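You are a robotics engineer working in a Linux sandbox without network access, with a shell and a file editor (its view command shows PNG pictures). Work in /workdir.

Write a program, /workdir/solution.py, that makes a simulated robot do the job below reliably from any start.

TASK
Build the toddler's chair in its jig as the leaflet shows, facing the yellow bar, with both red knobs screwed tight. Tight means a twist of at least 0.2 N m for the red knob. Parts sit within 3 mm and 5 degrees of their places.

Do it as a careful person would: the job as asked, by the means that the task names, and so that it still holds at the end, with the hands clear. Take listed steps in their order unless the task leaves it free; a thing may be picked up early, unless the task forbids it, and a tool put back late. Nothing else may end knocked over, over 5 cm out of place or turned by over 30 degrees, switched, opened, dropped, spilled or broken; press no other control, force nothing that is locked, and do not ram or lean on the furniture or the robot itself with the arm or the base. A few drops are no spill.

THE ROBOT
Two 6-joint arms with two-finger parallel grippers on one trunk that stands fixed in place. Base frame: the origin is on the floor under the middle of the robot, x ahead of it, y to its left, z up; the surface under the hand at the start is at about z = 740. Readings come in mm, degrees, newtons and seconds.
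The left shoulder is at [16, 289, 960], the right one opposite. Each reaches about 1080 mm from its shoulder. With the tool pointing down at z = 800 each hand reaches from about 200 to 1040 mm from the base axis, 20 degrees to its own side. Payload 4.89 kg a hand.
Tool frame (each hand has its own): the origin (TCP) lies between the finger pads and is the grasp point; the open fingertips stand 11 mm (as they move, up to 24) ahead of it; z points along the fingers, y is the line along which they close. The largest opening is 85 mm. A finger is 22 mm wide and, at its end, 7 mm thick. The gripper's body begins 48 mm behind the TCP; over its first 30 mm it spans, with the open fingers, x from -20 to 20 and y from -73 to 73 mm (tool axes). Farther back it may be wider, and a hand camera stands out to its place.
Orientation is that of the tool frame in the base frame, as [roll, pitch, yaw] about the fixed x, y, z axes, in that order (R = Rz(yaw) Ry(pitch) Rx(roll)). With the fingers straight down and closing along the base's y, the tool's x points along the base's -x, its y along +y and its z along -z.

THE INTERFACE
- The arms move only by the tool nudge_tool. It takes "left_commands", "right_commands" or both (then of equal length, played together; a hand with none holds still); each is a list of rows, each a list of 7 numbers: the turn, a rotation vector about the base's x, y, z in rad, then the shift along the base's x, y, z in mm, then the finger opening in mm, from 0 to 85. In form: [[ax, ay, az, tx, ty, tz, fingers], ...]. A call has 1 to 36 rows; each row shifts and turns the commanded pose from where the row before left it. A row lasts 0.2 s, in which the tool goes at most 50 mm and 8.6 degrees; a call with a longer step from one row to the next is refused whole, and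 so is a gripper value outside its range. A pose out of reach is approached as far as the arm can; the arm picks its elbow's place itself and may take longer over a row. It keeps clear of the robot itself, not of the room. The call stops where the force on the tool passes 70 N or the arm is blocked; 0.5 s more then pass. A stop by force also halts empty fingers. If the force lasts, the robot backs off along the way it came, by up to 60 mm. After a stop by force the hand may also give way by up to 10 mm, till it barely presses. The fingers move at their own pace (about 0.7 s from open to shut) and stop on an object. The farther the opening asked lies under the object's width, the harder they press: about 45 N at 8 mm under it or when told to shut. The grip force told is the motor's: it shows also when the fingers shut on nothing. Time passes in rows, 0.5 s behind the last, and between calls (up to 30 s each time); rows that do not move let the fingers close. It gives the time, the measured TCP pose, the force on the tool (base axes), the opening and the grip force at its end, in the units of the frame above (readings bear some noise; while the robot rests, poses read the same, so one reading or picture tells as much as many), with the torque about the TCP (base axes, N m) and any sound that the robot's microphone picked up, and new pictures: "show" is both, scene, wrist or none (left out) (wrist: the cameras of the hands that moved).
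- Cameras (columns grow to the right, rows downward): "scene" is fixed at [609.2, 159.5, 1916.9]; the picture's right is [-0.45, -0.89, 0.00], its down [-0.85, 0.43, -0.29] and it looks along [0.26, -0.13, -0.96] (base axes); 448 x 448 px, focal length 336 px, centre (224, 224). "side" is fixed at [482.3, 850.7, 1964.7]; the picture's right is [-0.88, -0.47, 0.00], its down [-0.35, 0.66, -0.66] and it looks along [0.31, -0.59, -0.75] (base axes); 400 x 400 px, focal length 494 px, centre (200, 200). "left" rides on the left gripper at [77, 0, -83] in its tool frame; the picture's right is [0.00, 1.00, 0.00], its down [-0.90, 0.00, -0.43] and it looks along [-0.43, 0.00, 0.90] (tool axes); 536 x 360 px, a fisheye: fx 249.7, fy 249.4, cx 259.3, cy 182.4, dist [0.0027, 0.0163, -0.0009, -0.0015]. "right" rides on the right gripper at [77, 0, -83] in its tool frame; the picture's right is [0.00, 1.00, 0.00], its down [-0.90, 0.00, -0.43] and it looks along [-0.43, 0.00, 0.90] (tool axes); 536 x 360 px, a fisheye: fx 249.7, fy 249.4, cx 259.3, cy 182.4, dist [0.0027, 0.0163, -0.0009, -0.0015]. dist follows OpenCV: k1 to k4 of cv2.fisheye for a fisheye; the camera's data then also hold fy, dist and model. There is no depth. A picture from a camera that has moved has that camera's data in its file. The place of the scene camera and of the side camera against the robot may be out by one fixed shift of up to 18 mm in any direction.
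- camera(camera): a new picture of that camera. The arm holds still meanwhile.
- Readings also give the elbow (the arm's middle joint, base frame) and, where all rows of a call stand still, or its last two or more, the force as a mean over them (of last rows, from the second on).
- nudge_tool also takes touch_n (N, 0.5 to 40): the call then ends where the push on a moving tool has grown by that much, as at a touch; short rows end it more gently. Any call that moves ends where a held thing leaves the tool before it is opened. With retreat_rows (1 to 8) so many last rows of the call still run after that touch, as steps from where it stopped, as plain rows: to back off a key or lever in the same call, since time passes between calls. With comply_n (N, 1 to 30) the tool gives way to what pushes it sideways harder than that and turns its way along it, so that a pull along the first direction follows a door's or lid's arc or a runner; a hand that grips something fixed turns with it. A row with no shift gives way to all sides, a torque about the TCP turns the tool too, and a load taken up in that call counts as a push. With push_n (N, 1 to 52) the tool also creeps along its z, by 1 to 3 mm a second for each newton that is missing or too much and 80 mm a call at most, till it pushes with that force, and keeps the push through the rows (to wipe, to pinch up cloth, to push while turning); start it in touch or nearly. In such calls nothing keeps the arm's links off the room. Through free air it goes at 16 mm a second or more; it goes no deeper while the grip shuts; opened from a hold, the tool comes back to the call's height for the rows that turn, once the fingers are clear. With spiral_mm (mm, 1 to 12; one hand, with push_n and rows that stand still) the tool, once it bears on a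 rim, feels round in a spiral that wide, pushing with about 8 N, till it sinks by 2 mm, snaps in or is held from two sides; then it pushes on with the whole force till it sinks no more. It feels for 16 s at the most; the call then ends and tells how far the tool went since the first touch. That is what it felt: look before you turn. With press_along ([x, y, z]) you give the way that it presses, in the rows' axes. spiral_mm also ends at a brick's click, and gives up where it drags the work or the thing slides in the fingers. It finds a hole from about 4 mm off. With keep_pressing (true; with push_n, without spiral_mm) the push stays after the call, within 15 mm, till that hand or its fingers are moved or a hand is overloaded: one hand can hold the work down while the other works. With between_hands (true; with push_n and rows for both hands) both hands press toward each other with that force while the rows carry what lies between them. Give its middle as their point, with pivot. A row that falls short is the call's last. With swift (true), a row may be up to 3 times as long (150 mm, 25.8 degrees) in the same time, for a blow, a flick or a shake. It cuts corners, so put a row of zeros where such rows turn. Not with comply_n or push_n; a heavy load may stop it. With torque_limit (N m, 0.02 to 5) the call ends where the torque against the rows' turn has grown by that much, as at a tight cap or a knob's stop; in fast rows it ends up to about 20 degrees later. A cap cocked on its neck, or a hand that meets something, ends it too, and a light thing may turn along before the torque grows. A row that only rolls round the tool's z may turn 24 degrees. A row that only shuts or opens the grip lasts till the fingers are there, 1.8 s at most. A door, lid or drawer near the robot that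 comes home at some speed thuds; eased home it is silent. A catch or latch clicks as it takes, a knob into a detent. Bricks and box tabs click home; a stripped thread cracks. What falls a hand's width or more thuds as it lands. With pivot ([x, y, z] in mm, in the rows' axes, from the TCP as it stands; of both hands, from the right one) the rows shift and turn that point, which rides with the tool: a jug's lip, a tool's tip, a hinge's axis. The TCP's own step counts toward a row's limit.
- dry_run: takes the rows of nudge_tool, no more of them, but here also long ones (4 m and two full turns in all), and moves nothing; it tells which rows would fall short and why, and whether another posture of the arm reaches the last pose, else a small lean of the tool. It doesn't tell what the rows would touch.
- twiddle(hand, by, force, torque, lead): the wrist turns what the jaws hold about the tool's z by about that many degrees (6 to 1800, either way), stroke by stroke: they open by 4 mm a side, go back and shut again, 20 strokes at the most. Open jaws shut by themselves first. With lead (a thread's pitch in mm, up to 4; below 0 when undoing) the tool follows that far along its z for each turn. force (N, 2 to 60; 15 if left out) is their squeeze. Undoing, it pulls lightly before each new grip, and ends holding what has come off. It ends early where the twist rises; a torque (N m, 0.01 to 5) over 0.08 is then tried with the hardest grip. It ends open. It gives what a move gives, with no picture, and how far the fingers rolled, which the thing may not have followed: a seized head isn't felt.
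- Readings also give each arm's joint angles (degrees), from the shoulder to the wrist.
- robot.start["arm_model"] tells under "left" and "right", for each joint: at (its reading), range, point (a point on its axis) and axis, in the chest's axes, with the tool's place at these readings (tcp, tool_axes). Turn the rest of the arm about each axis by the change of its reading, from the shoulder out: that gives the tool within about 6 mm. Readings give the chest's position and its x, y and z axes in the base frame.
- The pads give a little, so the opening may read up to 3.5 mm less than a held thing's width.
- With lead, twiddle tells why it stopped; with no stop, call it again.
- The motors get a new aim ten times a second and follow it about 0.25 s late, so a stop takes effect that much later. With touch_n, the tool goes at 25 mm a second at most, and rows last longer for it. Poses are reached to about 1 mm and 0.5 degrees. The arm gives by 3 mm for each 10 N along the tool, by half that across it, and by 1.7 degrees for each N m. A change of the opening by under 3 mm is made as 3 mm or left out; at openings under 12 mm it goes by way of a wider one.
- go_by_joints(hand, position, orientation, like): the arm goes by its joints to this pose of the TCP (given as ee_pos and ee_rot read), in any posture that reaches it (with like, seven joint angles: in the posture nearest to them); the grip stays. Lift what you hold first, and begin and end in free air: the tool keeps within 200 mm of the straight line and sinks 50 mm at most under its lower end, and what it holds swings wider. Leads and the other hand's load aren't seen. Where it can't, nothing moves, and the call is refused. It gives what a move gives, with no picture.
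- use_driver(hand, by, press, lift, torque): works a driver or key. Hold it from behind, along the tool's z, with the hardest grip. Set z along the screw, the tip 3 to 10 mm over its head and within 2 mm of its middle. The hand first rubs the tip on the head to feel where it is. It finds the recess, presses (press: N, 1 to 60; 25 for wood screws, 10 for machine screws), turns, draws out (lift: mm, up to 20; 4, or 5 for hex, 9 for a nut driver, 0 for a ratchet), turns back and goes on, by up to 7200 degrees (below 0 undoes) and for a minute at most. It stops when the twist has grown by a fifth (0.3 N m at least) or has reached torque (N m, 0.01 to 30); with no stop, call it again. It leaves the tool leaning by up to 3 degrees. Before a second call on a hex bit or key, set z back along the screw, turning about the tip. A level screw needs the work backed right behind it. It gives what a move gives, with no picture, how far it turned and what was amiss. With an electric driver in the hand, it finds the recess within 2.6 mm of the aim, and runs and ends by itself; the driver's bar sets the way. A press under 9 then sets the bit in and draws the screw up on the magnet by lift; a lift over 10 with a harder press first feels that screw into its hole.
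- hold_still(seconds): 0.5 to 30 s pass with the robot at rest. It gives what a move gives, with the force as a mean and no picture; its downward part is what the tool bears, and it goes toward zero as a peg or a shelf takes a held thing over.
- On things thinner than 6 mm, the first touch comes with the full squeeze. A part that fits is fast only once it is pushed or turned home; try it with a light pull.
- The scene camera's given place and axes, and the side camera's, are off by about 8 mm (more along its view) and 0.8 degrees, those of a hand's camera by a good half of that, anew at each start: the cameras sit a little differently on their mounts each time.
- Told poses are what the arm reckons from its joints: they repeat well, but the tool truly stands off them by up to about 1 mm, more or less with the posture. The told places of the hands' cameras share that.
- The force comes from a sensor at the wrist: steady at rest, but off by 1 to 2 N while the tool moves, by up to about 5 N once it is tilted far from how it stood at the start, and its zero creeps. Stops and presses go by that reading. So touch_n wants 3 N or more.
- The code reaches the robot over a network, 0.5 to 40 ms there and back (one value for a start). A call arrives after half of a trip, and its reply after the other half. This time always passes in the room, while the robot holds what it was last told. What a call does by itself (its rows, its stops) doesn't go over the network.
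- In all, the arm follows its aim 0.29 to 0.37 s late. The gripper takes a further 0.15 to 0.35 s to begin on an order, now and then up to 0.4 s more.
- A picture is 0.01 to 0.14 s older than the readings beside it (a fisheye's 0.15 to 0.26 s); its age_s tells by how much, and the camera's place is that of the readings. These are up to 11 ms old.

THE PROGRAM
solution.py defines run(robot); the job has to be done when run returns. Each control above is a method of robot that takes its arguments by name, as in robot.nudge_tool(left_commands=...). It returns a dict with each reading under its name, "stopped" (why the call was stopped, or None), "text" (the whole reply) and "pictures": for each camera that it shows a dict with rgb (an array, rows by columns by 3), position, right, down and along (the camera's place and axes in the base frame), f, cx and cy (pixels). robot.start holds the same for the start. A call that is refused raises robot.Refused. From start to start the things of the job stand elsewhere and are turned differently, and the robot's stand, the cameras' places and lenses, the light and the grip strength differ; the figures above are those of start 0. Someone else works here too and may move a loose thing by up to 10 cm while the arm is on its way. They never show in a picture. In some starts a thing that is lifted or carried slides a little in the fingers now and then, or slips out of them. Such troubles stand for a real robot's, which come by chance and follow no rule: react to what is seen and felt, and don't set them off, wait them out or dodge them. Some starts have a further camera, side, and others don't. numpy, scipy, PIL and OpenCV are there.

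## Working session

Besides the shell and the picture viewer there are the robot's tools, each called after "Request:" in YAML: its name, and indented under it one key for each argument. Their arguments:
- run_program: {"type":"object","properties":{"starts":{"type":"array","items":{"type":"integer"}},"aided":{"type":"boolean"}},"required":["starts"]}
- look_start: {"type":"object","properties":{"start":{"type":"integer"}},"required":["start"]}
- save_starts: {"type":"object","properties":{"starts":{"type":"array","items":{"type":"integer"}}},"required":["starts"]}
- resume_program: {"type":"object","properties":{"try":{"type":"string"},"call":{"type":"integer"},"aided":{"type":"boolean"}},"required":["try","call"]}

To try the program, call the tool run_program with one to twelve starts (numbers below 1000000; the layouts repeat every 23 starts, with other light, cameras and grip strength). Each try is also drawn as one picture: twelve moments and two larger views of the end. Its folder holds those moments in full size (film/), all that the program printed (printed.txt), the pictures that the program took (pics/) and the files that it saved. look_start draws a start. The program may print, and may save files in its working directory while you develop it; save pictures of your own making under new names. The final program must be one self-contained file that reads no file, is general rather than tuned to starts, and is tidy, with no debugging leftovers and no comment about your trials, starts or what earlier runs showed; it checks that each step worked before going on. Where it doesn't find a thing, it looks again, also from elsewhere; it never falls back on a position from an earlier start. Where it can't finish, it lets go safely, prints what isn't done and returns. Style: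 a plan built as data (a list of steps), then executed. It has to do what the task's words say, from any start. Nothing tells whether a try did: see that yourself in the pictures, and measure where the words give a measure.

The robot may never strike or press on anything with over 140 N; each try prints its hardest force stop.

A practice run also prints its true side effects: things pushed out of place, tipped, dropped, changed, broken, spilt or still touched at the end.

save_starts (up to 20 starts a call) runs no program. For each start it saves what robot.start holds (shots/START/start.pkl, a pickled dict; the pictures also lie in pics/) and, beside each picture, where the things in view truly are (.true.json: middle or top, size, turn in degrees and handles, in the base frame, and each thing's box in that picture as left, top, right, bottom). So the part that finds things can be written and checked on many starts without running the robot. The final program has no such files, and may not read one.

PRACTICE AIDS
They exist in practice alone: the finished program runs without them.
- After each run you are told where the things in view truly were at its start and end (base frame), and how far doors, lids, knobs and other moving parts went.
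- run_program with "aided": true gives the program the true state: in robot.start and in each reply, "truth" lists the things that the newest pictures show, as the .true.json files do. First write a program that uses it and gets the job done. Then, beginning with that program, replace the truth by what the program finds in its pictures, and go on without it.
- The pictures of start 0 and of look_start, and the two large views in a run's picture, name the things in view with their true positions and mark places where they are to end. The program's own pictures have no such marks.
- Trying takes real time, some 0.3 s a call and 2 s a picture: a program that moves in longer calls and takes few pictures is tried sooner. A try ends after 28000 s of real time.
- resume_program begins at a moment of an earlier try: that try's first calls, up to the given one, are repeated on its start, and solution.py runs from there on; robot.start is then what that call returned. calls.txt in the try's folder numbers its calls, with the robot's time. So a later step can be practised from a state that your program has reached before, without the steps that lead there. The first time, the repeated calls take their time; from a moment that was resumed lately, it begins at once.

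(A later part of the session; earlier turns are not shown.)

```bash
cd /workdir && cat src/d_arm.py src/f_grasp.py
```

```text
# ---------------------------------------------------------------------------
# The arms: where their links lie for a pose of the tool
# ---------------------------------------------------------------------------

SHOULDER = {"left": np.array([60.0, 420.0, 960.0]), "right": np.array([60.0, -420.0, 960.0])}
UPPER_ARM, FOREARM, WRIST_OFFSET, WRIST_LINK, TOOL_LENGTH = 425.0, 392.0, 134.0, 100.0, 242.0


class Postures:
    """The arm of one hand at each of several tool poses; spare is positive where the pose is within reach."""

    def __init__(self, hand, poses):
        poses = np.asarray(poses).reshape(-1, 4, 4)
        side, shoulder = (1 if hand == "left" else -1), SHOULDER[hand]
        x, z = poses[:, :3, 0], poses[:, :3, 2]
        wrist = poses[:, :3, 3] - TOOL_LENGTH * z
        out = wrist - shoulder
        radius = np.maximum(np.hypot(out[:, 0], out[:, 1]), WRIST_OFFSET + 1)
        swing = np.arctan2(out[:, 1], out[:, 0]) + side * np.arcsin(WRIST_OFFSET / radius)
        ahead = np.c_[np.cos(swing), np.sin(swing), np.zeros(len(swing))]
        normal = np.cross(UP, ahead)
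        hinge = unit(np.cross(z, normal))
        bend = wrist - WRIST_LINK * hinge
        forearm_end = bend + side * WRIST_OFFSET * normal
        forward, rise = dot(forearm_end - shoulder, ahead), forearm_end[:, 2] - shoulder[2]
        stretch = np.hypot(forward, rise)
        cosine = (stretch ** 2 + UPPER_ARM ** 2 - FOREARM ** 2) / (2 * stretch * UPPER_ARM)
        upper = np.arctan2(forward, rise) - np.arccos(np.clip(cosine, -1, 1))
        elbow = shoulder + UPPER_ARM * (np.sin(upper)[:, None] * ahead + np.cos(upper)[:, None] * UP)
        pitch = np.degrees(np.arctan2(dot(forearm_end - elbow, ahead), (forearm_end - elbow)[:, 2]) % (2 * math.pi)
                           + np.arctan2(hinge[:, 2], dot(hinge, ahead)))
        sideways = np.degrees(np.arcsin(np.clip(dot(z, normal), -1, 1)))
        roll = np.degrees(np.arccos(np.clip(dot(-hinge, x), -1, 1)))
        self.spare = np.min([UPPER_ARM + FOREARM - 4 - stretch, stretch - 280, radius - 260, 3 * (168 - roll),
                             4 * (72 - np.abs(sideways)), 3 * (pitch + 55), 3 * (269 - pitch)], 0)
        inward = -side * normal
        self.links = [(shoulder + 138 * inward, elbow + 138 * inward, 62), (elbow, elbow + 138 * inward, 62),
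                      (elbow, forearm_end, 44), (forearm_end - 45 * inward, bend, 52),
                      (bend - 15 * hinge, wrist, 45), (wrist - 20 * z, wrist + 60 * z, 42)]

    def clearances(self, solids, limit):
        """How far the links from the elbow on stay from the solids at each pose, up to limit."""
        result = np.full(len(self.spare), float(limit))
        for start, end, radius in self.links[1:]:
            length = np.linalg.norm(end[0] - start[0])
            near = (solids.distances((start + end) / 2) < length / 2 + radius + limit).any(1)
            if near.any():
                balls = start + np.linspace(0, 1, 2 + int(length / 25))[:, None, None] * (end - start)
                gaps = solids.distances(balls.reshape(-1, 3), near).min(0).reshape(balls.shape[:2])
                result = np.minimum(result, gaps.min(0) - radius)
        return result

    def shape(self):
        """The links at the first pose."""
        solids = []
        for start, end, radius in self.links:
            z = unit(end[0] - start[0])
            x = unit(np.cross(z, (0.3, 0.5, 0.8)))
            pose = frame((start[0] + end[0]) / 2, np.c_[x, np.cross(z, x), z])
            solids.append(Solid(pose, (radius, radius, np.linalg.norm(end[0] - start[0]) / 2 + 0.7 * radius), ROBOT, True))
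        return Shape(solids)


# ---------------------------------------------------------------------------
# Grasps: tool poses in the frame of a part
# ---------------------------------------------------------------------------

ROLLS, SKEWS = (turn("z", 0), turn("z", 180)), (-32, -18, 18, 32)


class Grasps:
    """Grasps across one width, each in all turns that the part's symmetry allows.

    rated holds (cost, pose), and the entry where the fingers come in at another pose than they hold the part at.
    Only those that fit are firm enough to put the part in its place. Rough and skewed grasps reach farther, and turn
    the part as the fingers shut; a scoop slides one finger under the part and lifts it before they shut.
    """

    def __init__(self, kind, width, opening, rated, fits=False, style="plain"):
        self.width, self.opening, self.fits, self.style = width, opening, fits, style
        self.poses, self.entries = (np.array([spins(kind) @ row[column] for row in rated]) for column in (1, -1))
        self.costs = np.array([row[0] for row in rated], float)


def by_tips(point, width, tilt, roll):
    """The tool, leaning along x, with the lowest corners of its pads at the height of the point."""
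    tips = np.add(point, 11 * abs(math.sin(math.radians(tilt))) * UP)
    return tool_pose(tips, 0, tilt, roll) @ shift(z=-pad_tip(width))


def peg_grasps(kind, width, heights, best_tilt):
    """Near its top: deep in the fingers, or so shallow that the tips clear a table on which the peg lies."""
    rated = []
    for (rank, z), tilt, roll in itertools.product(enumerate(heights), (30, 40, 50, 60, 75, 90), (0, 180)):
        cost, pose = 0.3 * rank + abs(tilt - best_tilt) / 30 + roll / 150, tool_pose((0, 0, z), 0, tilt, roll)
        corner = width / 2 - 2.3 - 11 * math.cos(math.radians(tilt))
        rated += [(cost, pose @ shift(z=-6)), (cost + 1.5, shift(corner) @ pose @ shift(z=-pad_tip(width)))]
    return Grasps(kind, width, round(width) + 14, rated, fits=True)


def lying_grasps(kind, width, floors, places, fits=False, skews=(0,)):
    """From above, across a long part that lies on one of the floors: poses under its middle with x along it."""
    rated = [(abs(x) / 30 + abs(tilt) / 60 + flip / 900 + abs(skew) / 20 + (kind in BARS and floor[2, 2] < 0.5),
              floor @ shift(x) @ hold, floor @ shift(x) @ turn("z", skew) @ hold)
             for floor, x, skew, flip in itertools.product(floors, places, skews, (0, 180))
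             for tilt in ((40, 52) if skew else (0, 15, 30, 45, 55, 64))
             for hold in [by_tips((0, 0, 2.5), width, tilt, flip)]]
    if any(skews):
        return Grasps(kind, width, 80, rated, style="skewed")
    return Grasps(kind, width, round(width) + (16 if kind in BARS else 14), rated, fits)


def bar_grasps(kind, near, far):
    """Across a bar's width or its height, from either face, at places near its middle and far from it."""
    _, width, height = np.ptp(SHAPES[kind].skin, axis=0)
    near, far = (sorted({sign * x for x in places for sign in (-1, 1)}) for places in (near, far))
    families = [rough_grasps(kind, near + far)]
    for across, deep, rolls in ((width, height, (0, 180)), (height, width, (90, 270))):
        floors = [shift(z=height / 2) @ turn("x", roll) @ shift(z=-deep / 2) for roll in rolls]
        families += [lying_grasps(kind, across, floors, near, fits=True), lying_grasps(kind, across, floors, far),
                     lying_grasps(kind, across, floors, near, skews=SKEWS)]
    return families


def fallen_peg_grasps(kind, width, middle, places):
    floors = [shift(width / 2, 0, middle) @ turn("y", -90) @ roll for roll in ROLLS]
    return [lying_grasps(kind, width, floors, places), lying_grasps(kind, width, floors, places[:3], skews=SKEWS)]


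def rough_grasps(kind, places):
    """Grasps that lean sideways over a bar that is too far off for others."""
    _, width, height = np.ptp(SHAPES[kind].skin, axis=0)
    rated, opening = [], round(width) + 18
    for x, tilt, flip, side, leaning, skew in itertools.product(
            places, (0, 20, 40, 55), (0, 180), (-1, 1), (6, 10, 13, 17, 21, 28, 35), (0, 12)):
        pose = turn("z", side * skew) @ turn("x", side * leaning) @ tool_pose((0, 0, 0), 0, tilt, flip)
        corners = apply(pose, [(u, v * (gap / 2 + thick), pad_tip(gap)) for gap, thick in ((width, 0), (opening, 7))
                               for v in (-1, 1) for u in (-11, 11)])
        pads = corners[:4].reshape(2, 2, 3)
        middle, rise = pads[np.arange(2), pads[..., 2].argmin(1)], 1.8 - corners[:, 2].min()
        if middle[:, 2].max() + rise < height - 3.5 and (tilt or not skew):
            rated.append((2 + abs(x) / 80 + tilt / 100 + leaning / 10 + skew / 12,
                          by_tips((x, 0, middle[:, 2].mean() + rise), width, tilt, flip),
                          shift(x - pads[..., 0].mean(), -middle[:, 1].mean(), rise) @ pose))
    return Grasps(kind, width, opening, rated, style="rough")


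# How the tool holds the seat at its front edge, comes in under that edge and lifts it.
SEAT_HOLD, SCOOP_ENTRY = tool_pose((-113, 0, 8), 0, 90, 90), tool_pose((-102, 0, 17.5), 0, 64, 90)
SCOOP_LIFT = shift(5, 0, 45) @ about((-113, 0, 0.5), turn("y", -12)) @ SCOOP_ENTRY


def seat_grasps():
    """At the middle of any edge, from either face."""
    edges = [(quarters % 2 + (quarters == 2) + face / 90,
              about((0, 0, 8), turn("x", face)) @ turn("z", 90 * quarters) @ shift(-6 * (quarters % 2)))
             for quarters in range(4) for face in (0, 180)]
    return [Grasps("seat", 16, 40, [(cost, edge @ SEAT_HOLD @ roll, edge @ SCOOP_ENTRY @ roll)
                                    for cost, edge in edges for roll in ROLLS], fits=True, style="scoop"),
            Grasps("seat", 16, 40, [(cost, edge @ SEAT_HOLD @ roll) for cost, edge in edges[::2] for roll in ROLLS], True)]


def knob_grasps():
    """Deep ones for a knob that stands upright, which also serve to turn it; shallow ones from all round; any at all."""
    upright = [(abs(tilt - 53) / 15, by_tips((4 + 11 * math.cos(math.radians(tilt)), 0, 2.2), 27, tilt, 0))
               for tilt in (45, 53, 60, 66)]
    others = [(2.5 + abs(tilt - 60) / 60 + roll / 150 - depth / 10,
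               tool_pose((0, 0, z), 0, tilt, roll) @ shift(z=depth - pad_tip(27)))
              for tilt, roll, z, depth in itertools.product(range(15, 181, 15), (0, 180), (8.5, 12), (4.5, 7.5))]
    askew = [(4, tool_pose((0, 0, 12), 0, tilt, roll) @ shift(z=3.5 - pad_tip(27)))
             for tilt, roll in itertools.product(range(15, 180, 15), range(0, 360, 15))]
    return [Grasps("knob", 27, 39, upright, fits=True), Grasps("knob", 27, 39, others, fits=True),
            Grasps("knob", 27, 48, askew, style="skewed")]


@functools.lru_cache(maxsize=None)
def grasps_of(kind):
    return {"seat": seat_grasps, "knob": knob_grasps,
            "side": lambda: bar_grasps(kind, (24, 45), (70,)),
            "cross": lambda: bar_grasps(kind, (0, 30, 55), (102, 111)),
            "rail": lambda: bar_grasps(kind, (0, 22, 45), (70, 100)),
            "leg": lambda: [peg_grasps(kind, 22, (116, 98), 40), *fallen_peg_grasps(kind, 22, 92, (0, 22, -22)),
                            *fallen_peg_grasps(kind, 28, 25, (0, 12, -12))[:1]],
            "post": lambda: [peg_grasps(kind, 22, (146, 128), 50), *fallen_peg_grasps(kind, 22, 90, (0, 28, -28, 56, -56))],
            "spindle": lambda: [peg_grasps(kind, 17.6, (112, 135), 50),
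                                *fallen_peg_grasps(kind, 17.6, 90, (0, 28, -28, 55, -55))]}[kind]()
```

```bash
cd /workdir && cat src/g_plan.py
```

```text
# ---------------------------------------------------------------------------
# Planning: routes, and by which hand and grasp a part gets where
# ---------------------------------------------------------------------------

MARGIN, HOVER, STANDOFF = 16.0, 14.0, 60.0
SCOOP_ROOM = Shape([box((-300, -110), 110, (-22, 60))])
APPROACH = ((0, 1.2), (6, 3.5), (16, 3.5), (30, 4), (45, 5), (STANDOFF, 7))


def moved(poses, by):
    result = np.array(poses, float)
    result[..., :3, 3] += by
    return result


def arm_at(hand, tool, opening):
    """The gripper and the links of an arm, as things."""
    return [Thing("gripper", np.eye(4), gripper_shape(round(opening)), hand),
            Thing("links", np.eye(4), Postures(hand, tool).shape())]


class Room:
    """What one hand has to stay clear of: the loose things, and the other arm with its load at some poses of its tool."""

    def __init__(self, hand, things, other_tools=(), other_opening=85):
        self.hand = hand
        self.solids = Solids([(thing, thing.pose) for thing in things if thing.hand is None])
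        loads = [thing for thing in things if thing.hand == other(hand)]
        self.other_arm = Solids([(thing, tool @ thing.pose if thing.hand else thing.pose) for tool in other_tools
                                 for thing in arm_at(other(hand), tool, other_opening) + loads])

    def clearances(self, poses, opening, load=None, spare=0.0):
        """How far gripper, load and arm stay from everything at each pose, up to MARGIN; negative out of reach."""
        result = np.where(Postures(self.hand, poses).spare > spare, MARGIN, -999.0)
        reached, gripper = np.flatnonzero(result > 0), gripper_shape(round(opening)).body
        for start in range(0, len(reached), 150):
            which = reached[start:start + 150]
            arm, gaps = Postures(self.hand, poses[which]), []
            for solids, extra in ((self.solids, 0), (self.other_arm, 20)):
                gaps += [solids.clearances(gripper, poses[which], MARGIN + extra) - extra,
                         arm.clearances(solids, MARGIN + extra) - extra]
                if load:
                    gaps.append(solids.clearances(load.shape.body, poses[which] @ load.pose, MARGIN + extra) - extra)
            result[which] = np.min(gaps, 0)
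        return result

    def access(self, poses, grasps, part, rise=0.0):
        """For tool poses at a part: how easily open fingers get in and out (-inf for not at all), and the way out.

        With rise, the shut fingers also have to come down from that high.
        """
        flat, own = poses.reshape(-1, 4, 4), Solids([(part, part.pose)])
        ease, ways = np.full(len(flat), -np.inf), np.zeros((len(flat), 3))
        usable = np.flatnonzero(self.clearances(flat, grasps.width, spare=3) > 1.2)
        for height in np.linspace(0, rise, 4)[1:] if rise else ():
            usable = usable[self.clearances(moved(flat[usable], height * UP), grasps.width, spare=3) > 3]
        back = -flat[:, :3, 2]
        for way in (back, np.tile(UP, (len(flat), 1)), unit(back * (1, 1, 0))):
            live, total = usable[np.isinf(ease[usable]) & (np.linalg.norm(way[usable], axis=1) > 0.5)], np.zeros(len(flat))
            for distance, margin in APPROACH:
                there = moved(flat[live], distance * way[live])
                gaps = self.clearances(there, grasps.opening)
                total[live] += gaps
                live = live[(gaps > margin) & (own.clearances(gripper_shape(grasps.opening).body, there, 2) > 0.5)]
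            ease[live], ways[live] = 1.5 * total[live] / (MARGIN * len(APPROACH)), way[live]
        spare = np.minimum(Postures(self.hand, flat).spare, Postures(self.hand, moved(flat, rise * UP)).spare)
        ease += 1.5 * np.sqrt(np.clip(spare, 0, 50) / 50) + 0.2 * dot(flat[:, :3, 2], unit((flat[:, :3, 3] - SHOULDER[self.hand]) * (1, 1, 0)))
        return ease.reshape(poses.shape[:-2]), ways.reshape(poses.shape[:-2] + (3,))

    def route(self, start, goal, opening, load=None, persist=True):
        """Tool poses of a free way from start to goal, or None. Near its ends the way may be as tight as they are."""
        ends = np.array([start, goal])
        at_ends = self.clearances(ends, opening, load, spare=-30)
        least_spare = min(0, Postures(self.hand, ends).spare.min() - 1)

        def free(poses):
            away = np.linalg.norm(poses[None, :, :3, 3] - ends[:, None, :3, 3], axis=2)
            needed = (at_ends[:, None] - 1.2 + 0.15 * np.maximum(away - 40, 0)).min(0)
            return self.clearances(poses, opening, load, least_spare) > np.minimum(needed, MARGIN - 1)

        halfway = between(start, goal, 0.5)[0]
        attitudes = (start, goal, halfway, halfway @ ROLLS[1], tool_pose((0, 0, 0), 0, 30))
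        nodes = [moved(end, (-back, 0, up)) for end in ends for back in (0, 70, 170)
                 for up in (0, 40, 100, 170, 260) if back or up]
        nodes += [moved(end, -80 * end[:3, 2]) for end in ends]
        nodes += [frame((x, y, z), pose[:3, :3]) for pose in attitudes for y in ends[:, 1, 3]
                  for x, z in ((650, 1000), (680, 1150))]
        path = lazy_path([start, *nodes, goal], free)
        winding = None if path or not persist else explored(start, goal, free)
        return path or winding and (lazy_path(winding, free) or winding)


def travel_costs(starts, ends):
    """Infinite for about half a turn, of which it is not clear which way round it goes."""
    angle = np.arccos(np.clip((np.einsum("aij,bij->ab", starts[:, :3, :3], ends[:, :3, :3]) - 1) / 2, -1, 1))
    distance = np.linalg.norm(starts[:, None, :3, 3] - ends[:, :3, 3], axis=2)
    return np.where(angle < 2.95, distance + 120 * angle + 25, np.inf)


def lazy_path(nodes, free):
    """The shortest way from the first node to the last over the others, testing only the stretches that it tries."""
    nodes = np.array([nodes[0], *itertools.compress(nodes[1:-1], free(np.array(nodes))[1:]), nodes[-1]])
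    costs, last, tested = travel_costs(nodes, nodes), len(nodes) - 1, set()
    for _ in range(250):
        before, path = dijkstra(costs, indices=last, return_predecessors=True)[1], [0]
        if before[0] < 0:
            break
        while path[-1] != last:
            path.append(before[path[-1]])
        for a, b in without(zip(path, path[1:]), *tested):
            if not all(free(line(nodes[a], nodes[b], *pace)).all() for pace in ((40, 15), (7, 3))):
                costs[a, b] = costs[b, a] = np.inf
                break
            tested.add((a, b))
        else:
            return list(nodes[path])
    return None


def explored(start, goal, free):
    """Some free way from start to goal, found by two random trees that grow till they meet, or None."""
    rng, trees = np.random.default_rng(0), ([[start]], [[goal]])
    for count in range(700):
        first_tree, second_tree = trees[count % 2], trees[1 - count % 2]
        origin = first_tree[rng.integers(len(first_tree))][-1]
        step = rng.uniform(0.2, 1.5) * rng.normal((-30, 0, 30, 0, 0, 0), spreads(80, 80, 60, 15, 15, 25))
        aim = about(origin[:3, 3], twist(step)) @ origin
        for tree in (first_tree, second_tree):
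            branch = tree[travel_costs(np.array([branch[-1] for branch in tree]), aim[None]).argmin()]
            way = line(branch[-1], aim, 7, 3)
            reached = np.append(free(way[1:]), False).argmin()
            if reached < min(2, len(way) - 1):
                break
            aim = way[reached]
            tree.append(branch + [aim])
        else:
            if reached == len(way) - 1:
                return trees[0][-1] + trees[1][-1][-2::-1]
    return None


class Transfer:
    """How one hand takes a part at a pose, where it brings it, and the transfer that holds it out to that hand."""

    def __init__(self, hand, part, pose, grasps, index, way, goal, score, source=None):
        self.hand, self.part, self.pose, self.grasps, self.way = hand, part, pose, grasps, way
        self.entry, self.hold, self.row = grasps.entries[index], grasps.poses[index], index[0]
        self.goal, self.score, self.source = goal, score, source


class Transfers:
    """All ways to take a part where it lies, or where a source holds it out."""

    def __init__(self, part, things, source=None):
        self.part, self.things, self.source, self.takings = part, without(things, part), source, {}
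        self.rooms = {hand: Room(hand, self.things) for hand in HANDS}
        self.pose, self.taking_rooms = part.pose, self.rooms
        if source:
            taker, tool = other(source.hand), source.goal @ source.hold
            room = Room(taker, self.things, [tool, tool @ shift(z=-STANDOFF)], source.grasps.opening)
            self.pose, self.taking_rooms = source.goal, {taker: room}

    def choices(self, *styles):
        return [(hand, grasps) for grasps in grasps_of(self.part.kind) for hand in self.taking_rooms
                if grasps.style in styles]

    def taking(self, hand, grasps):
        """The grasps that can be had, the best first, with their ease and way in each turn."""
        if (hand, grasps) not in self.takings:
            ease, ways = self.taking_rooms[hand].access(self.pose @ grasps.entries, grasps, Thing(self.part.kind, self.pose))
            if grasps.style == "skewed" and self.part.kind != "knob":
                for index in zip(*np.nonzero(np.isfinite(ease))):
                    swung = moved(self.pose @ grasps.entries[index] @ inverse(grasps.poses[index]), 4 * UP)
                    if self.rooms[hand].solids.clearances(self.part.shape.body, swung[None], 2)[0] < 2:
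                        ease[index] = -np.inf
            ease -= grasps.costs[:, None]
            rows = np.argsort(-ease.max(1))[:np.isfinite(ease).any(1).sum()]
            self.takings[hand, grasps] = rows, ease[rows], ways[rows]
        return self.takings[hand, grasps]

    def by(self, hand, grasps, goal, rise, most=None):
        """The best transfer with the most so many best of these grasps, or None."""
        rows, taking, ways = (column[:most] for column in self.taking(hand, grasps))
        starts, ends = self.pose @ grasps.poses[rows], goal @ grasps.poses[rows]
        leaving = self.rooms[hand].access(ends, grasps, Thing(self.part.kind, goal), rise)[0]
        alike = np.einsum("naij,nbij->nab", starts[..., :3, :3], ends[..., :3, :3])
        scores = taking[:, :, None] + leaving[:, None, :] + 0.2 * alike
        if not np.isfinite(scores).any():
            return None
        n, a, b = np.unravel_index(scores.argmax(), scores.shape)
        spun = ends[n, b] @ inverse(grasps.poses[rows[n], a])
        return Transfer(hand, self.part, self.pose, grasps, (rows[n], a), ways[n, a], spun, scores.max(), self.source)

    def to_place(self, goal, rise):
        """The best transfer that is fit to put the part in at the goal, coming down from rise above it, or None."""
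        choices = self.choices("plain") if self.source else self.choices("plain", "scoop")
        return best_of(self.by(hand, grasps, goal, rise) for hand, grasps in choices if grasps.fits)

    def to_table(self, spot):
        """The best transfer to a spot on the table by the surest style of grasp that allows one, or None."""
        transfers = (best_of(self.by(*choice, spot, HOVER, 60) for choice in self.choices(style))
                     for style in ("plain", "rough", "skewed"))
        return next(filter(None, transfers), None)

    def easiest(self):
        """The easiest way to take the part, with no goal."""
        return best_of(Transfer(hand, self.part, self.pose, grasps, (rows[0], ease[0].argmax()), ways[0, ease[0].argmax()],
                                None, ease[0].max())
                       for hand, grasps in self.choices("plain", "scoop", "rough", "skewed")
                       for rows, ease, ways in [self.taking(hand, grasps)] if len(rows))

    def offers(self):
        """Transfers, picked at random, that hold the part out over the table towards the other hand."""
        rng, middle = np.random.default_rng(0), self.part.shape.body.middle
        choices = [choice for choice in self.choices("plain", "scoop") if len(self.taking(*choice)[0])]
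        for _ in range(1500 if choices else 0):
            hand, grasps = choices[rng.integers(len(choices))]
            rows, ease, ways = self.taking(hand, grasps)
            n = int(len(rows) * rng.random() ** 2)
            index, attitude = (rows[n], ease[n].argmax()), rng.uniform((0, 20, -180), (110, 110, 180))
            shown = tool_pose((0, 0, 0), attitude[0] * (-1 if hand == "left" else 1), *attitude[1:]) @ inverse(grasps.poses[index])
            shown = moved(shown, rng.uniform((670, -250, 930), (760, 250, 1120)) - apply(shown, middle))
            tools = shown @ grasps.poses[index] @ np.array([shift(), shift(z=-STANDOFF)])
            load = Thing(self.part.kind, inverse(grasps.poses[index]))
            if self.rooms[hand].clearances(tools, grasps.opening, load, spare=30).min() >= MARGIN:
                yield Transfer(hand, self.part, self.pose, grasps, index, ways[n, index[1]], shown, ease[n].max())

    def by_both_hands(self, goal, rise):
        """A transfer to a place for which one hand passes the part to the other, or None."""
        onward = (Transfers(self.part, self.things, offer).to_place(goal, rise) for offer in self.offers())
        found = itertools.islice(filter(None, itertools.islice(onward, 250)), 12)
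        return max(found, key=lambda transfer: transfer.score + transfer.source.score, default=None)


def best_of(transfers):
    return max(filter(None, transfers), key=lambda transfer: transfer.score, default=None)


def first(things, kind):
    return next(thing for thing in things if thing.kind == kind)


def staging_spots(kind, tip, things):
    """Free poses for a part on the table, unlike each other, the roomiest near the jig's front first."""
    table, jig, body = first(things, "table"), first(things, "jig"), SHAPES[kind].body
    low, high, rest = table.shape.skin.min(0), table.shape.skin.max(0), resting(kind, tip, TABLE_Z)
    places = itertools.product(np.arange(low[0] + 35, 1000, 20), np.arange(low[1] + 110, high[1] - 110, 35), (0,))
    yaws = range(0, 360 // SYMMETRY[kind] if tip[2, 2] > 0.99 else 360, 30)
    spots = np.array([frame(place) @ turn("z", yaw) @ rest for place in places for yaw in yaws])
    solids = Solids([(thing, thing.pose) for thing in without(things, table) if not thing.hand])
    gaps = np.concatenate([solids.clearances(body, spots[k:k + 200], 45) for k in range(0, len(spots), 200)])
    front = (body.centres @ spots[:, 0, :3].T - body.radii[:, None]).min(0) + spots[:, 0, 3]
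    costs = np.linalg.norm(spots[:, :2, 3] - (690, jig.pose[1, 3] - 120), axis=1) - 6 * gaps - 3 * np.minimum(front - low[0], 60)
    spots = spots[[k for k in np.argsort(costs) if gaps[k] > 18 and front[k] > low[0] + 5]]
    while len(spots):
        yield spots[0]
        spots = spots[np.linalg.norm(spots[:, :3] @ (100, 0, 0, 0) - spots[0, :3] @ (100, 0, 0, 0), axis=1)
                      + np.linalg.norm(spots[:, :3, 3] - spots[0, :3, 3], axis=1) > 85]


def tips_for(part):
    """The attitudes in which to set a part down, the best first; a peg is laid flat."""
    if part.kind in PEGS:
        return TIPS[part.kind][1:]
    return sorted(TIPS[part.kind], key=lambda tip: -tip[2, :3] @ part.pose[2, :3])


def staging(part, things, later, goal, rise):
    """A transfer that sets the part down on the table so that it can go on to the goal among the later things."""
    transfers, choices = Transfers(part, things), []
    seats = [seat for seat in things if seat.kind == "seat" and seat.pose[2, 3] < TABLE_Z + 60]
    taken = without(things + later, part) + [Thing("room", seat.pose, SCOOP_ROOM) for seat in seats]
    for tip in tips_for(part) if transfers.easiest() and part.kind != "seat" else ():
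        for spot in itertools.islice(staging_spots(part.kind, tip, taken), 30):
            transfer = transfers.to_table(spot)
            onward = transfer and Transfers(Thing(part.kind, transfer.goal), without(later, part)).to_place(goal, rise)
            if onward:
                choices.append((transfer.score + onward.score, transfer))
            if len(choices) == 4:
                break
        if choices:
            return max(choices, key=lambda choice: choice[0])[1]
    return None


def blockers(part, things, loose):
    """As few as possible of the nearby loose things without which the part could be taken."""
    middle, gone = pivot_of(part)[:3, 3], []
    for thing in sorted(without(loose, part), key=lambda thing: np.linalg.norm(pivot_of(thing)[:3, 3] - middle))[:8]:
        gone.append(thing)
        if Transfers(part, without(things, *gone)).easiest():
            for spared in gone[:-1]:
                if Transfers(part, without(things, *without(gone, spared))).easiest():
                    gone.remove(spared)
            return gone
    return []
```

```bash
cd /workdir && cat src/h_cell.py src/j_run.py src/e_search.py
```

```text
# ---------------------------------------------------------------------------
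# The robot: readings, moves and pictures
# ---------------------------------------------------------------------------

class Mishap(Exception):
    """Something did not go as planned."""


class Cell:
    def __init__(self, robot):
        self.robot, self.reply = robot, robot.start
        self.aims = {hand: self.tool(hand) for hand in HANDS}
        self.openings = {hand: min(85.0, self.gap(hand)) for hand in HANDS}
        self.cameras, self.last_views = {hand: Camera() for hand in HANDS}, {}

    def tool(self, hand):
        axes = Rotation.from_euler("xyz", self.reply[hand + "_ee_rot"], degrees=True).as_matrix()
        return frame(self.reply[hand + "_ee_pos"], axes)

    def gap(self, hand):
        return max(0.0, self.reply[hand + "_finger_gap"])

    def torque_about(self, hand, point):
        """The torque on the tool about the upright axis through a point."""
        lever = self.tool(hand)[:3, 3] - point
        return self.reply[hand + "_ft_torque"][2] + np.cross(lever, self.reply[hand + "_contact_force"])[2] / 1000

    def play(self, hand, poses, **options):
        """Send the tool through the poses, one a row; returns why it stopped early, if it did."""
        for start in range(0, len(poses), 36):
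            chunk = poses[start:start + 36]
            rows = [[*rotation_between(a, b).tolist(), *(b - a)[:3, 3].tolist(), float(self.openings[hand])]
                    for a, b in zip([self.aims[hand], *chunk], chunk)]
            try:
                self.reply = self.robot.nudge_tool(**{hand + "_commands": rows}, **options)
            except self.robot.Refused as refusal:
                raise Mishap(f"a move was refused: {refusal}") from refusal
            distance, angle = gap_between(self.tool(hand), chunk[-1])
            stopped = self.reply["stopped"] or (distance > 12 or angle > 5) and "the arm fell short"
            self.aims[hand] = self.tool(hand) if stopped else chunk[-1]
            if stopped and "left the tool" in stopped:
                raise Mishap("the part slipped out of the fingers")
            if stopped:
                return stopped
        return None

    def settle(self, hand):
        """Count further moves from where the tool truly stands; it has to be in free air."""
        self.aims[hand] = self.tool(hand)

    def glide(self, hand, goal, pace=1.0):
        """Go straight to the goal through free air, starting and ending gently."""
        distance, angle = gap_between(self.aims[hand], goal)
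        count = 1 + math.ceil(max(distance / 30, angle / 5.3) / pace)
        shares = (1 - np.cos(np.linspace(0, math.pi, count + 1)[1:])) / 2
        stopped = self.play(hand, between(self.aims[hand], goal, [*shares, 1]))
        if stopped:
            raise Mishap(stopped)
        self.settle(hand)

    def feel(self, hand, goal, force, step=1.0):
        """Go slowly towards the goal till a touch of that force; returns the distance left."""
        self.play(hand, line(self.aims[hand], goal, step, 1.0)[1:], touch_n=force)
        return gap_between(self.tool(hand), goal)[0]

    def rest(self, seconds):
        self.reply = self.robot.hold_still(seconds=seconds)

    def grip(self, hand, opening):
        if opening != self.openings[hand]:
            self.openings[hand] = opening
            self.play(hand, [self.aims[hand]])

    def arms(self, tools):
        return [thing for hand in HANDS for thing in arm_at(hand, tools[hand], self.gap(hand))]

    def look(self, *hands):
        """Views of this moment by the cameras of these hands."""
        tools, offsets = {hand: self.tool(hand) for hand in HANDS}, {hand: Offset() for hand in HANDS}
        for hand in hands:
            picture = self.robot.camera(camera=hand)["pictures"][hand]
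            self.last_views[hand] = View(picture, hand, self.cameras[hand], tools, offsets, self.arms(tools))
        return [self.last_views[hand] for hand in hands]


# ---------------------------------------------------------------------------
# The plan
# ---------------------------------------------------------------------------

PLACES = [
    *[Place("leg", shift(x, y, 6), entry=20) for x, y in LEG_SPOTS],
    *[Place("side", shift(0, y, 56), entry=100) for y in (85, -85)],
    Place("cross", shift(0, 0, 56) @ turn("z", 90), entry=16, stir=(4, 0.6)),
    Place("seat", shift(SEAT_X, 0, 140), entry=16, drop=9),
    *[Place("spindle", shift(BACK_X, y, 141), entry=15) for y in SPINDLE_Y],
    *[Place("post", shift(BACK_X, y, 141), entry=15) for y in POST_Y],
    Place("rail", shift(BACK_X, 0, 306) @ turn("z", 90), entry=46),
    *[Place("knob", shift(BACK_X, y, 340 + THREAD_LENGTH), entry=6) for y in POST_Y],
]

Step = collections.namedtuple("Step", "name action arguments", defaults=[()])
PLAN = [
    Step("clear the hands", Job.clear_hands),
    Step("look over the table", Job.survey),
    Step("lay out the bars", Job.lay_out),
    *[Step(f"fit a {place.kind}", Job.build, (place,)) for place in PLACES],
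    *[Step("tighten a knob", Job.tighten, (place,)) for place in PLACES if place.kind == "knob"],
    Step("check the chair", Job.check),
]
ATTEMPTS = 6


def run(robot):
    """Work through the plan; after a mishap go through it anew, passing over what is done."""
    job, mishaps = Job(robot), collections.Counter()
    while max(mishaps.values(), default=0) < ATTEMPTS:
        try:
            for step in PLAN:
                step.action(job, *step.arguments)
            print("The chair is built.")
            return
        except Mishap as mishap:
            print(f"{step.name}: {mishap}")
            mishaps[step] += 1
            job.blame()
    with contextlib.suppress(Mishap):
        job.clear_hands()
    print("Not done:", ", ".join(job.undone()) or "checking the chair")


# ---------------------------------------------------------------------------
# Search: where does a thing lie?
# ---------------------------------------------------------------------------

CELL, VOXEL = 3.0, 7.0
LEVEL = np.stack(np.meshgrid(np.arange(480, 1230, CELL), np.arange(-780, 780, CELL), [0.0]), -1)[:, :, 0]
SPACE = np.moveaxis(np.mgrid[500:1200:VOXEL, -700:700:VOXEL, TABLE_Z + 1:TABLE_Z + 300:VOXEL], 0, -1)
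QUARTER_TURNS = np.array([frame(axes=axes) for axes in Rotation.create_group("O").as_matrix()])
ON_LEVEL, ANYHOW = spreads(20, 20, yaw=8), spreads(10, 10, 10, 10, 10, 10)


def table_colour(views):
    """The colour of the least reddish large area on the table's level."""
    spots = LEVEL[60:-60:4, 50:-40:4] + TABLE_Z * UP
    colours = np.vstack([sample(v.colour, v.project(spots))[v.covers(v.project(spots))] for v in views])
    return np.median(colours[colours[:, 0] < np.percentile(colours[:, 0], 5) + 0.5], 0)


def table_top(views):
    """The table, as far as its colour reaches to the front and to the sides."""
    pixels = [view.project(LEVEL + TABLE_Z * UP) for view in views]
    ayes = sum(view.looks_like(p, TABLE) * view.covers(p) for view, p in zip(views, pixels))
    votes = sum(1.0 * view.covers(p) for view, p in zip(views, pixels))
    area = cv2.morphologyEx(np.uint8(ayes > 0.55 * votes + 0.2), cv2.MORPH_OPEN, np.ones((7, 7)))
    labels, stats = cv2.connectedComponentsWithStats(area)[1:3]
    x, y, _ = LEVEL[np.isin(labels, 1 + np.flatnonzero(stats[1:, cv2.CC_STAT_AREA] > 2500))].T
    front, sides = np.percentile(x, 0.5) - 2, np.percentile(y, (0.3, 99.7))
    top = box((front, front + 700), sides, (TABLE_Z - 40, TABLE_Z), TABLE, False)
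    return Thing("table", np.eye(4), Shape([top]))


def resting(kind, tip, floor):
    """The pose of a thing that rests on a floor, tipped by a rotation, with its middle over the origin."""
    shape = SHAPES[kind]
    middle = apply(tip, shape.body.middle)
    return shift(-middle[0], -middle[1], floor - apply(tip, shape.skin)[:, 2].min()) @ tip


def placings(kind, rest, evidence, count):
    """The likeliest poses of a resting thing, from how its cross-section matches the evidence on a level."""
    shape = SHAPES[kind]
    heights = apply(rest, shape.skin)[:, 2]
    z = heights.min() + (np.ptp(heights) / 2 if np.ptp(heights) < 50 else 2)
    ayes, votes = evidence.at(LEVEL + z * UP)
    looks, seen = ayes / (votes + 0.1), votes / (votes + 0.1)
    steps = math.ceil((shape.body.radius + 28) / CELL)
    reach = CELL * np.arange(-steps, steps + 1)
    spots = np.stack(np.meshgrid(reach, reach, [z]), -1).reshape(-1, 3)
    yaws = np.arange(0, 360 / SYMMETRY.get(kind, 1) if lean(rest) < 1 else 360, 30 if kind == "knob" else 4)
    scores = []
    for yaw in yaws:
        gaps = Solids([(Thing(kind, rest), turn("z", yaw) @ rest)]).distances(spots).min(0).reshape(len(reach), -1)
        inside, ring = gaps < 1, np.abs(gaps - 10 - 0.6 * (z - heights.min())) < 6
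        scores.append(cv2.filter2D(looks - 0.3 * seen, -1, inside / inside.sum(), borderType=cv2.BORDER_CONSTANT)
                      - cv2.filter2D(looks, -1, 0.7 * ring / ring.sum(), borderType=cv2.BORDER_CONSTANT))
    scores, poses = np.array(scores), []
    while len(poses) < count and scores.max() > 0.08:
        k, row, column = np.unravel_index(scores.argmax(), scores.shape)
        poses.append(frame(LEVEL[row, column]) @ turn("z", yaws[k]) @ rest)
        alike = np.minimum(np.abs(yaws - yaws[k]), yaws[-1] - np.abs(yaws - yaws[k])) < 30
        scores[alike, max(row - 12, 0):row + 13, max(column - 12, 0):column + 13] = 0
    return poses


def tumbled(kind, evidence, count=2):
    """The likeliest poses of a thing that may lie anyhow, bred to fill the room that the evidence leaves for it."""
    shape, rng, found = SHAPES[kind], np.random.default_rng(0), []
    ayes, votes = evidence.at(SPACE.reshape(len(SPACE), -1, 3))
    field = ((ayes - 0.6 * votes) / (votes + 0.7)).reshape(SPACE.shape[:3])
    middle = frame(shape.body.middle)
    core = shape.core[:120] - shape.body.middle

    def scores(poses):
        return map_coordinates(field, ((placed(poses, core) - SPACE[0, 0, 0]) / VOXEL).T, order=1, cval=-0.5).mean(0)

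    while count and (field > 0.15).any():
        poses = twist(np.c_[rng.choice(SPACE[field > 0.15], 8000), rng.normal(0, 2, (8000, 3))])
        for scale in np.geomspace(1, 0.04, 16):
            poses = poses[np.argsort(-scores(poses))[:150]]
            steps = rng.normal(0, scale * rng.random((1500, 6)) * spreads(40, 40, 40, 40, 40, 40))
            poses = np.vstack([poses, np.repeat(poses, 10, 0) @ twist(steps)])
        turned = poses[0] @ QUARTER_TURNS
        best = scores(turned).max()
        found += list(turned[scores(turned) > min(0.5 * best, best - 0.1)] @ inverse(middle))
        near = np.linalg.norm(SPACE - poses[0, :3, 3], axis=3) < shape.body.radius
        field[near], count = np.minimum(field[near], 0), count - 1
    return distinct(kind, found)


def distinct(kind, poses):
    kept = []
    for pose in poses:
        if all(max(misplacement(kind, pose, known)) > 20 for known in kept):
            kept.append(pose)
    return kept


def lookalikes(part, things):
    """The poses in which a part would look much the same from afar, and how far each may be off."""
    middle, size = frame(part.shape.body.middle), np.ptp(part.shape.skin, axis=0)
    if part.kind != "knob":
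        turns = QUARTER_TURNS[np.abs(np.abs(QUARTER_TURNS[:, :3, :3]) @ size - size).max(1) < 25]
        return distinct(part.kind, [part.pose, *(part.pose @ middle @ turns @ inverse(middle))]), ANYHOW
    x, y, z = (part.pose @ middle)[:3, 3] + 8 * UP
    floor = max(TABLE_Z, z - Solids([(thing, thing.pose) for thing in things]).cast(np.array([x, y, z]), -UP[None])[0][0])
    poses = [shift(x, y) @ turn("z", yaw) @ resting("knob", tip, floor) for tip in TIPS["knob"] for yaw in range(0, 360, 30)]
    return distinct("knob", [*poses[::12], *poses]), spreads(10, 10, 1.5, yaw=15)


def find(kind, poses, spread, views, things, evidence, also_free=None):
    """The thing that the views bear out best after fitting it from each of the poses, or None; and how well they do.

    The poses in also_free (owner: spreads) are fitted along with it.
    """
    also_free = also_free or {}
    before = {owner: owner.pose for owner in also_free}
    best = (0.0, None, before)
    for pose in poses:
        thing = Thing(kind, pose)
        edges = fit(views, [thing], {thing: spread, **also_free}, things + [thing], (16, 10, 6, 4, 2.5))
        (share, count), merit = support(edges, thing), merit_of(edges, thing, evidence)
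        if merit > best[0] and share > 0.4 and count > 15:
            best = (merit, thing, {owner: owner.pose for owner in also_free})
        for owner in also_free:
            owner.pose = before[owner]
    for owner in also_free:
        owner.pose = best[2][owner]
    return best[1], best[0]
```

```bash
cd /workdir && sed -n 1,300p src/i_job.py
```

```text
# ---------------------------------------------------------------------------
# The job: what is known of the table, and the actions that the plan is made of
# ---------------------------------------------------------------------------

# Poses of the left tool as (position, azimuth, tilt); those of the right tool mirror them.
PARK = ((560, 480, 1120), 0, 10)
OVERLOOKS = (((700, 400, 1120), 0, 5), ((900, 380, 1070), -65, 25), ((870, 150, 1080), -40, 10),
             ((700, 40, 1060), -15, 25), ((780, 20, 1070), 35, 20))
# Tool poses whose camera looks past the fingers at the origin: by direction, then by distance.
LOOKOUTS = np.array([[tool_pose((0, 0, 0), azimuth, tilt, roll) @ shift(0.3 * away - 77, 0, 83 - 0.95 * away)
                      for away in (190, 250, 320)]
                     for azimuth in range(0, 360, 20)
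                     for tilt, roll in ((5, 0), (25, 0), (45, 0), (60, 0), (60, 180), (85, 180), (75, 90), (75, -90))])

TOOL_SPREADS = spreads(0.8, 0.8, 0.8, 0.12, 0.12, 0.12)
HOLD_SPREADS = spreads(3, 1, 3, 0.7, 3, 0.7)
SLIDES = grid(spreads(15, 0, 15, pitch=18), spreads(2.5, 1, 2.5, 1, 2, 1))
NUDGES = grid(spreads(14, 14, yaw=8), spreads(2, 2, 1, 1, 1, 2))
SPIRAL = np.array([(r * math.cos(0.55 * k), r * math.sin(0.55 * k), 0)
                   for k, r in enumerate([*np.linspace(0, 1, 33), 0.7, 0.3, 0])])
CONFIRMED = 0.5
THREAD_LEAD, THREAD_LENGTH, TIGHT = 1.0, 6.0, 0.28


def mirrored(hand, position, azimuth, tilt):
    side = 1 if hand == "left" else -1
    return tool_pose(np.multiply(position, (1, side, 1)), side * azimuth, tilt)


class Place:
    """Where a part belongs in the jig's frame.

    It meets the others at entry above that, is stirred that far along its x and y if it sticks, and is let go at drop.
    """

    def __init__(self, kind, home, entry, drop=0.0, stir=(2, 2)):
        self.kind, self.home, self.entry, self.drop, self.stir = kind, home, entry, drop, stir
        self.rise = entry - drop + HOVER


class Job:
    def __init__(self, robot):
        self.cell, self.built, self.tight, self.surveys, self.transfer = Cell(robot), {}, set(), 0, None
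        self.things = [Thing("unseen", np.eye(4), Shape([box((540, 1300), 1800, (700, 1000))]))]

    # What is known

    def home(self, place):
        return first(self.things, "jig").pose @ place.home

    def goal(self, place):
        return moved(self.home(place), place.drop * UP)

    def loose(self, *kinds):
        return [thing for thing in without(self.things, *self.built.values()) if thing.kind in kinds and not thing.hand]

    def next_place(self, kind):
        return next(place for place in PLACES if place.kind == kind and place not in self.built)

    def undone(self):
        return ([f"fitting a {place.kind}" for place in without(PLACES, *self.built)]
                + ["tightening a knob" for place in without(PLACES, *self.tight) if place.kind == "knob"])

    def is_exposed(self, place):
        """Whether the built part at a place could come off: it is not screwed on, and no later part lies over it."""
        part, later = self.built[place], PLACES[PLACES.index(place) + 1:]
        above = Solids([(thing, thing.pose) for spot, thing in self.built.items() if spot in later])
        lifted = np.array([moved(part.pose, height * UP) for height in (5, 40, 80)])
        return (part.pose - self.home(place))[2, 3] > -0.5 and above.clearances(part.shape.body, lifted, 1).min() > 0

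    def load(self, hand):
        return next((thing for thing in self.things if thing.hand == hand), None)

    def room(self, hand, *also):
        """The room of a hand, with the other arm where it is and at further poses of its tool."""
        return Room(hand, self.things, [self.cell.tool(other(hand)), *also], self.cell.gap(other(hand)))

    def later(self, place):
        """The things as they will stand when it is the turn of a place."""
        earlier = [p for p in PLACES[:PLACES.index(place)] if p not in self.built]
        used = self.loose(*{p.kind for p in earlier} - {place.kind})
        return without(self.things, *used) + [Thing(p.kind, self.home(p)) for p in earlier]

    # Moving about

    def travel(self, hand, goal, opening=None):
        """Go to the goal by a free route, and arrive with that opening."""
        load = self.load(hand)
        if opening is not None:
            self.cell.grip(hand, min(opening, self.cell.openings[hand]))
        path = self.room(hand).route(self.cell.tool(hand), goal, self.cell.gap(hand), load)
        if path is None:
            raise Mishap("there is no free way")
        for pose in path[1:]:
            gap = self.cell.gap(hand)
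            self.cell.glide(hand, pose, 0.6 if load else 1.0)
            if load and self.cell.gap(hand) < gap - 6:
                raise Mishap(f"the {load.kind} slipped out")
        if opening is not None:
            self.cell.grip(hand, opening)

    def advance(self, hand, goal, way):
        """Feel along the way to the goal with open fingers."""
        if self.cell.feel(hand, goal, 7, step=4) > 2:
            self.cell.glide(hand, moved(self.cell.tool(hand), 40 * way))
            raise Mishap("the fingers met something on their way")

    def lookouts(self, point, room):
        """Free poses of the tool from which its camera looks at a point, the nearest in each direction."""
        poses = moved(LOOKOUTS, point)
        clear = (room.clearances(poses.reshape(-1, 4, 4), 85, spare=10) >= MARGIN).reshape(poses.shape[:2])
        return poses[clear.any(1), clear.argmax(1)[clear.any(1)]]

    def park(self, hand):
        if gap_between(self.cell.tool(hand), mirrored(hand, *PARK))[0] > 10:
            self.travel(hand, mirrored(hand, *PARK), 85)

    # Finding things

    def overview(self):
        """Views of the table from above, from somewhat other places each time."""
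        views, rng = [], np.random.default_rng(self.surveys)
        for hand in HANDS:
            self.park(other(hand))
            for overlook in OVERLOOKS:
                pose = moved(mirrored(hand, *overlook), min(self.surveys, 1) * rng.uniform((-50, -50, -20), (20, 50, 30)))
                poses = np.array([moved(pose, (-back, 0, back / 2)) for back in (0, 60, 120, 180)])
                for pose in poses[self.room(hand).clearances(poses, 85) >= MARGIN][:1]:
                    self.travel(hand, pose, 85)
                    views += self.cell.look(hand)
            self.park(hand)
        self.surveys += 1
        return views

    def find_fixtures(self, views):
        """Find the table and the large things on it, and with them how the cameras sit."""
        for hand, camera in self.cell.cameras.items():
            camera.table_colour = table_colour([view for view in views if view.hand == hand])
        things, mounts = [table_top(views)], {camera: spreads(4, 4, 4, 0.5, 0.5, 0.5) for camera in self.cell.cameras.values()}
        for kind, floor in (("seat", TABLE_Z + 22), ("jig", TABLE_Z), ("leaflet", TABLE_Z - 1.5), ("rack", TABLE_Z)):
            evidence = Evidence(views, things, materials_of(kind))
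            poses = placings(kind, resting(kind, np.eye(4), floor), evidence, 6)
            thing, _ = find(kind, poses, ON_LEVEL, views, things, evidence, {} if kind == "leaflet" else mounts)
            if thing:
                things.append(thing)
            elif kind != "leaflet":
                raise Mishap(f"the {kind} was not found")
        things += [Thing(kind, first(things, "rack").pose @ socket) for kind, socket in RACK_SOCKETS]
        marks = [thing for thing in things if thing.kind not in ("table", "leaflet")]
        free = {**mounts, **{thing: spreads(5, 5, yaw=3) for thing in marks},
                **{view.offsets[view.hand]: 0.6 * TOOL_SPREADS for view in views}}
        fit(views, marks, free, things, (6, 4, 2.5))
        self.things = things + [Thing("stand", moved(first(things, "seat").pose, -22 * UP))]

    def confirm(self, views, thing, spread, least):
        """Fit a thing to the views; False where they show less than that share of its edges."""
        free = {thing: spread, **({views[0].offsets[views[0].hand]: TOOL_SPREADS} if len(views) == 1 else {})}
        share, count = support(fit(views, [thing], free, self.things), thing)
        return share > least or count < 15

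    def search(self, kind, views, known):
        """Look for a part that lies as it came; in doubt or after a mishap also at known poses and any other way."""
        evidence = Evidence(views, self.things, materials_of(kind))
        usual = resting(kind, np.eye(4), TABLE_Z + (22 if kind in ("seat", "knob") else 0))
        part, merit = find(kind, placings(kind, usual, evidence, 4), ON_LEVEL, views, self.things, evidence)
        if merit < 0.62 or self.surveys > 1:
            floors = [TABLE_Z, TABLE_Z + 24] + [seat.pose[2, 3] + 16 for seat in self.built.values() if seat.kind == "seat"]
            poses = [pose for tip in TIPS[kind] for floor in floors
                     for pose in placings(kind, resting(kind, tip, floor), evidence, 2)]
            another, its_merit = find(kind, known + poses + tumbled(kind, evidence), ANYHOW, views, self.things, evidence)
            if its_merit > merit + 0.03:
                part, merit = another, its_merit
                part.pose[2, 3] += max(0, TABLE_Z - apply(part.pose, part.shape.skin)[:, 2].min())
        return part if merit > 0.45 else None

    def close_views(self, part):
        """Up to three views of a part from close by, from directions that differ as much as they can."""
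        middle, core, views = pivot_of(part)[:3, 3], apply(part.pose, part.shape.core[:40]), []
        hand, poses = max(((hand, self.lookouts(middle, self.room(hand))) for hand in HANDS), key=lambda pair: len(pair[1]))
        eyes = (poses @ self.cell.last_views[hand].mount)[:, :3, 3]
        screen = Solids([(thing, thing.pose) for thing in without(self.things, part)])
        seen = [np.mean(screen.cast(eye, unit(core - eye))[0] > np.linalg.norm(core - eye, axis=1)) for eye in eyes]
        worth, ways, apart = seen / np.linalg.norm(eyes - middle, axis=1), unit(eyes - middle), np.ones(len(eyes))
        while len(views) < 3 and (worth * apart).any():
            k = (worth * apart).argmax()
            worth[k] = 0
            if self.room(hand).route(self.cell.tool(hand), poses[k], 85, persist=False):
                self.travel(hand, poses[k], 85)
                views += self.cell.look(hand)
                apart = np.minimum(apart, np.linalg.norm(ways - ways[k], axis=1))
        self.park(hand)
        return views

    def inspect(self, part):
        """Tell from close by which way round a part lies; forget it if it is not there."""
        views, others = self.close_views(part), without(self.things, part)
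        if views:
            evidence = Evidence(views, others, materials_of(part.kind), 2)
            found, merit = find(part.kind, *lookalikes(part, others), views, others, evidence)
            if merit < 0.35:
                return self.things.remove(part)
            part.pose = found.pose
        if part.kind == "spindle" and part.pose[:3, 2] @ (-0.3, 0, 1) < 0:
            part.pose = part.pose @ about(part.shape.body.middle, turn("x", 180))
        if SYMMETRY[part.kind] > 4:
            part.pose = part.pose @ turn("z", -math.degrees(math.atan2(part.pose[2, 0], part.pose[2, 1])))

    def missing(self):
        return [kind for kind, count in KIT.items() for _ in range(count - sum(t.kind == kind for t in self.things))]

    def is_gone(self, views, part):
        """Whether neither the edges nor the colour of a built part show where it was."""
        return (not self.confirm(views, part, spreads(), 0.3)
                and Evidence(views, without(self.things, part), materials_of(part.kind)).gain(part)[0] < 0)

    def count_in(self, part):
        """Count a loose part as built if it sits at a free place of its kind."""
        for place in without(PLACES, *self.built):
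            if part.kind == place.kind and self.is_at(part.pose, self.home(place), part.kind):
                part.pose, self.built[place] = self.home(place), part

    def survey(self):
        """Bring what is known up to date with new views, and with further ones if a part is missing."""
        for _ in range(2):
            views = self.overview()
            if not self.loose("jig"):
                self.find_fixtures(views)
            for leaflet in self.loose("leaflet"):
                self.confirm(views, leaflet, spreads(20, 20, yaw=5), 0)
            doubted = [part for part in self.loose(*KIT) if not self.confirm(views, part, spreads(3, 3, yaw=2), 0.72)]
            doubted += [self.built.pop(place) for place, part in list(self.built.items())
                        if self.is_exposed(place) and self.is_gone(views, part)]
            self.things = without(self.things, *doubted)
            trusted = list(self.things)
            for kind in self.missing():
                known = [part.pose for part in doubted if part.kind == kind] + [self.home(self.next_place(kind))]
                self.things += filter(None, [self.search(kind, views, known)])
            for part in self.loose(*KIT):
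                self.count_in(part)
            for part in without(self.loose(*KIT), *trusted):
                if lean(part.pose) > 0.1 or part.kind not in PEGS and self.surveys > 1:
                    self.inspect(part)
                    self.count_in(part)
            if not self.missing():
                return

    def check(self):
        self.survey()
        if self.undone():
            raise Mishap("the chair has come apart")

    def sight(self, hand, part, tolerance):
        """Fix where a part lies from close by; it has to be within tolerance of where it was thought to be."""
        before, views = part.pose, self.cell.look(hand)
        if support(edges_of(views, [part], self.things), part)[1] >= 15:
            share = relocate(views, part, self.things, spreads(2, 2, yaw=2), NUDGES)
            if share < 0.35 or misplacement(part.kind, part.pose, before)[0] > tolerance:
                raise Mishap(f"the {part.kind} is not where it was")

    # Taking and leaving

    def approach(self, transfer):
        """Go up to a part that lies, looking at it twice on the way; returns the pose at which the fingers grip."""
        hand, part, way, self.transfer = transfer.hand, transfer.part, transfer.way, transfer
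        self.park(other(hand))
        stops = np.array([moved(part.pose @ transfer.entry, (STANDOFF + extra) * way) for extra in range(0, 81, 20)])
        clear = np.logical_and.accumulate(self.room(hand).clearances(stops[1:], transfer.grasps.opening, spare=5) > 8)
        self.travel(hand, stops[clear.sum()], transfer.grasps.opening)
        self.sight(hand, part, 8)
        self.advance(hand, moved(part.pose @ transfer.entry, STANDOFF * way), way)
        self.sight(hand, part, 8)
        return part.pose @ transfer.entry

    def meet(self, transfer):
        """Have the other hand hold the part out, and go up to it; returns the pose at which the fingers grip."""
        hand, part = transfer.hand, transfer.part
        self.take(transfer.source)
        self.travel(part.hand, transfer.pose @ inverse(part.pose))
        self.travel(hand, moved(transfer.pose @ transfer.entry, STANDOFF * transfer.way), transfer.grasps.opening)
        pose, view = self.gauge(part, []), self.cell.last_views[hand]
        return view.tools[hand] @ inverse(view.tool(hand)) @ pose @ transfer.entry

    def take(self, transfer):
        cell, hand, part, grasps = self.cell, transfer.hand, transfer.part, transfer.grasps
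        entry = self.meet(transfer) if transfer.source else self.approach(transfer)
        cell.glide(hand, moved(entry, 40 * transfer.way))
        self.advance(hand, entry, transfer.way)
        if grasps.style == "scoop":
            roll = ROLLS[transfer.row % 2]
            cell.glide(hand, entry @ roll @ inverse(SCOOP_ENTRY) @ SCOOP_LIFT @ roll, 0.2)
        if grasps.style == "rough":
            cell.play(hand, [moved(cell.aims[hand], -3.5 * UP)] * 2)
        cell.grip(hand, 0)
        if not grasps.width - 4 < cell.gap(hand) < grasps.width + (10 if grasps.style in ("rough", "skewed") else 2.5):
            cell.grip(hand, grasps.opening)
            cell.glide(hand, moved(entry, STANDOFF * transfer.way))
            raise Mishap(f"the fingers missed the {part.kind}")
        part.hand, part.pose, self.transfer = hand, inverse(transfer.hold), transfer
```

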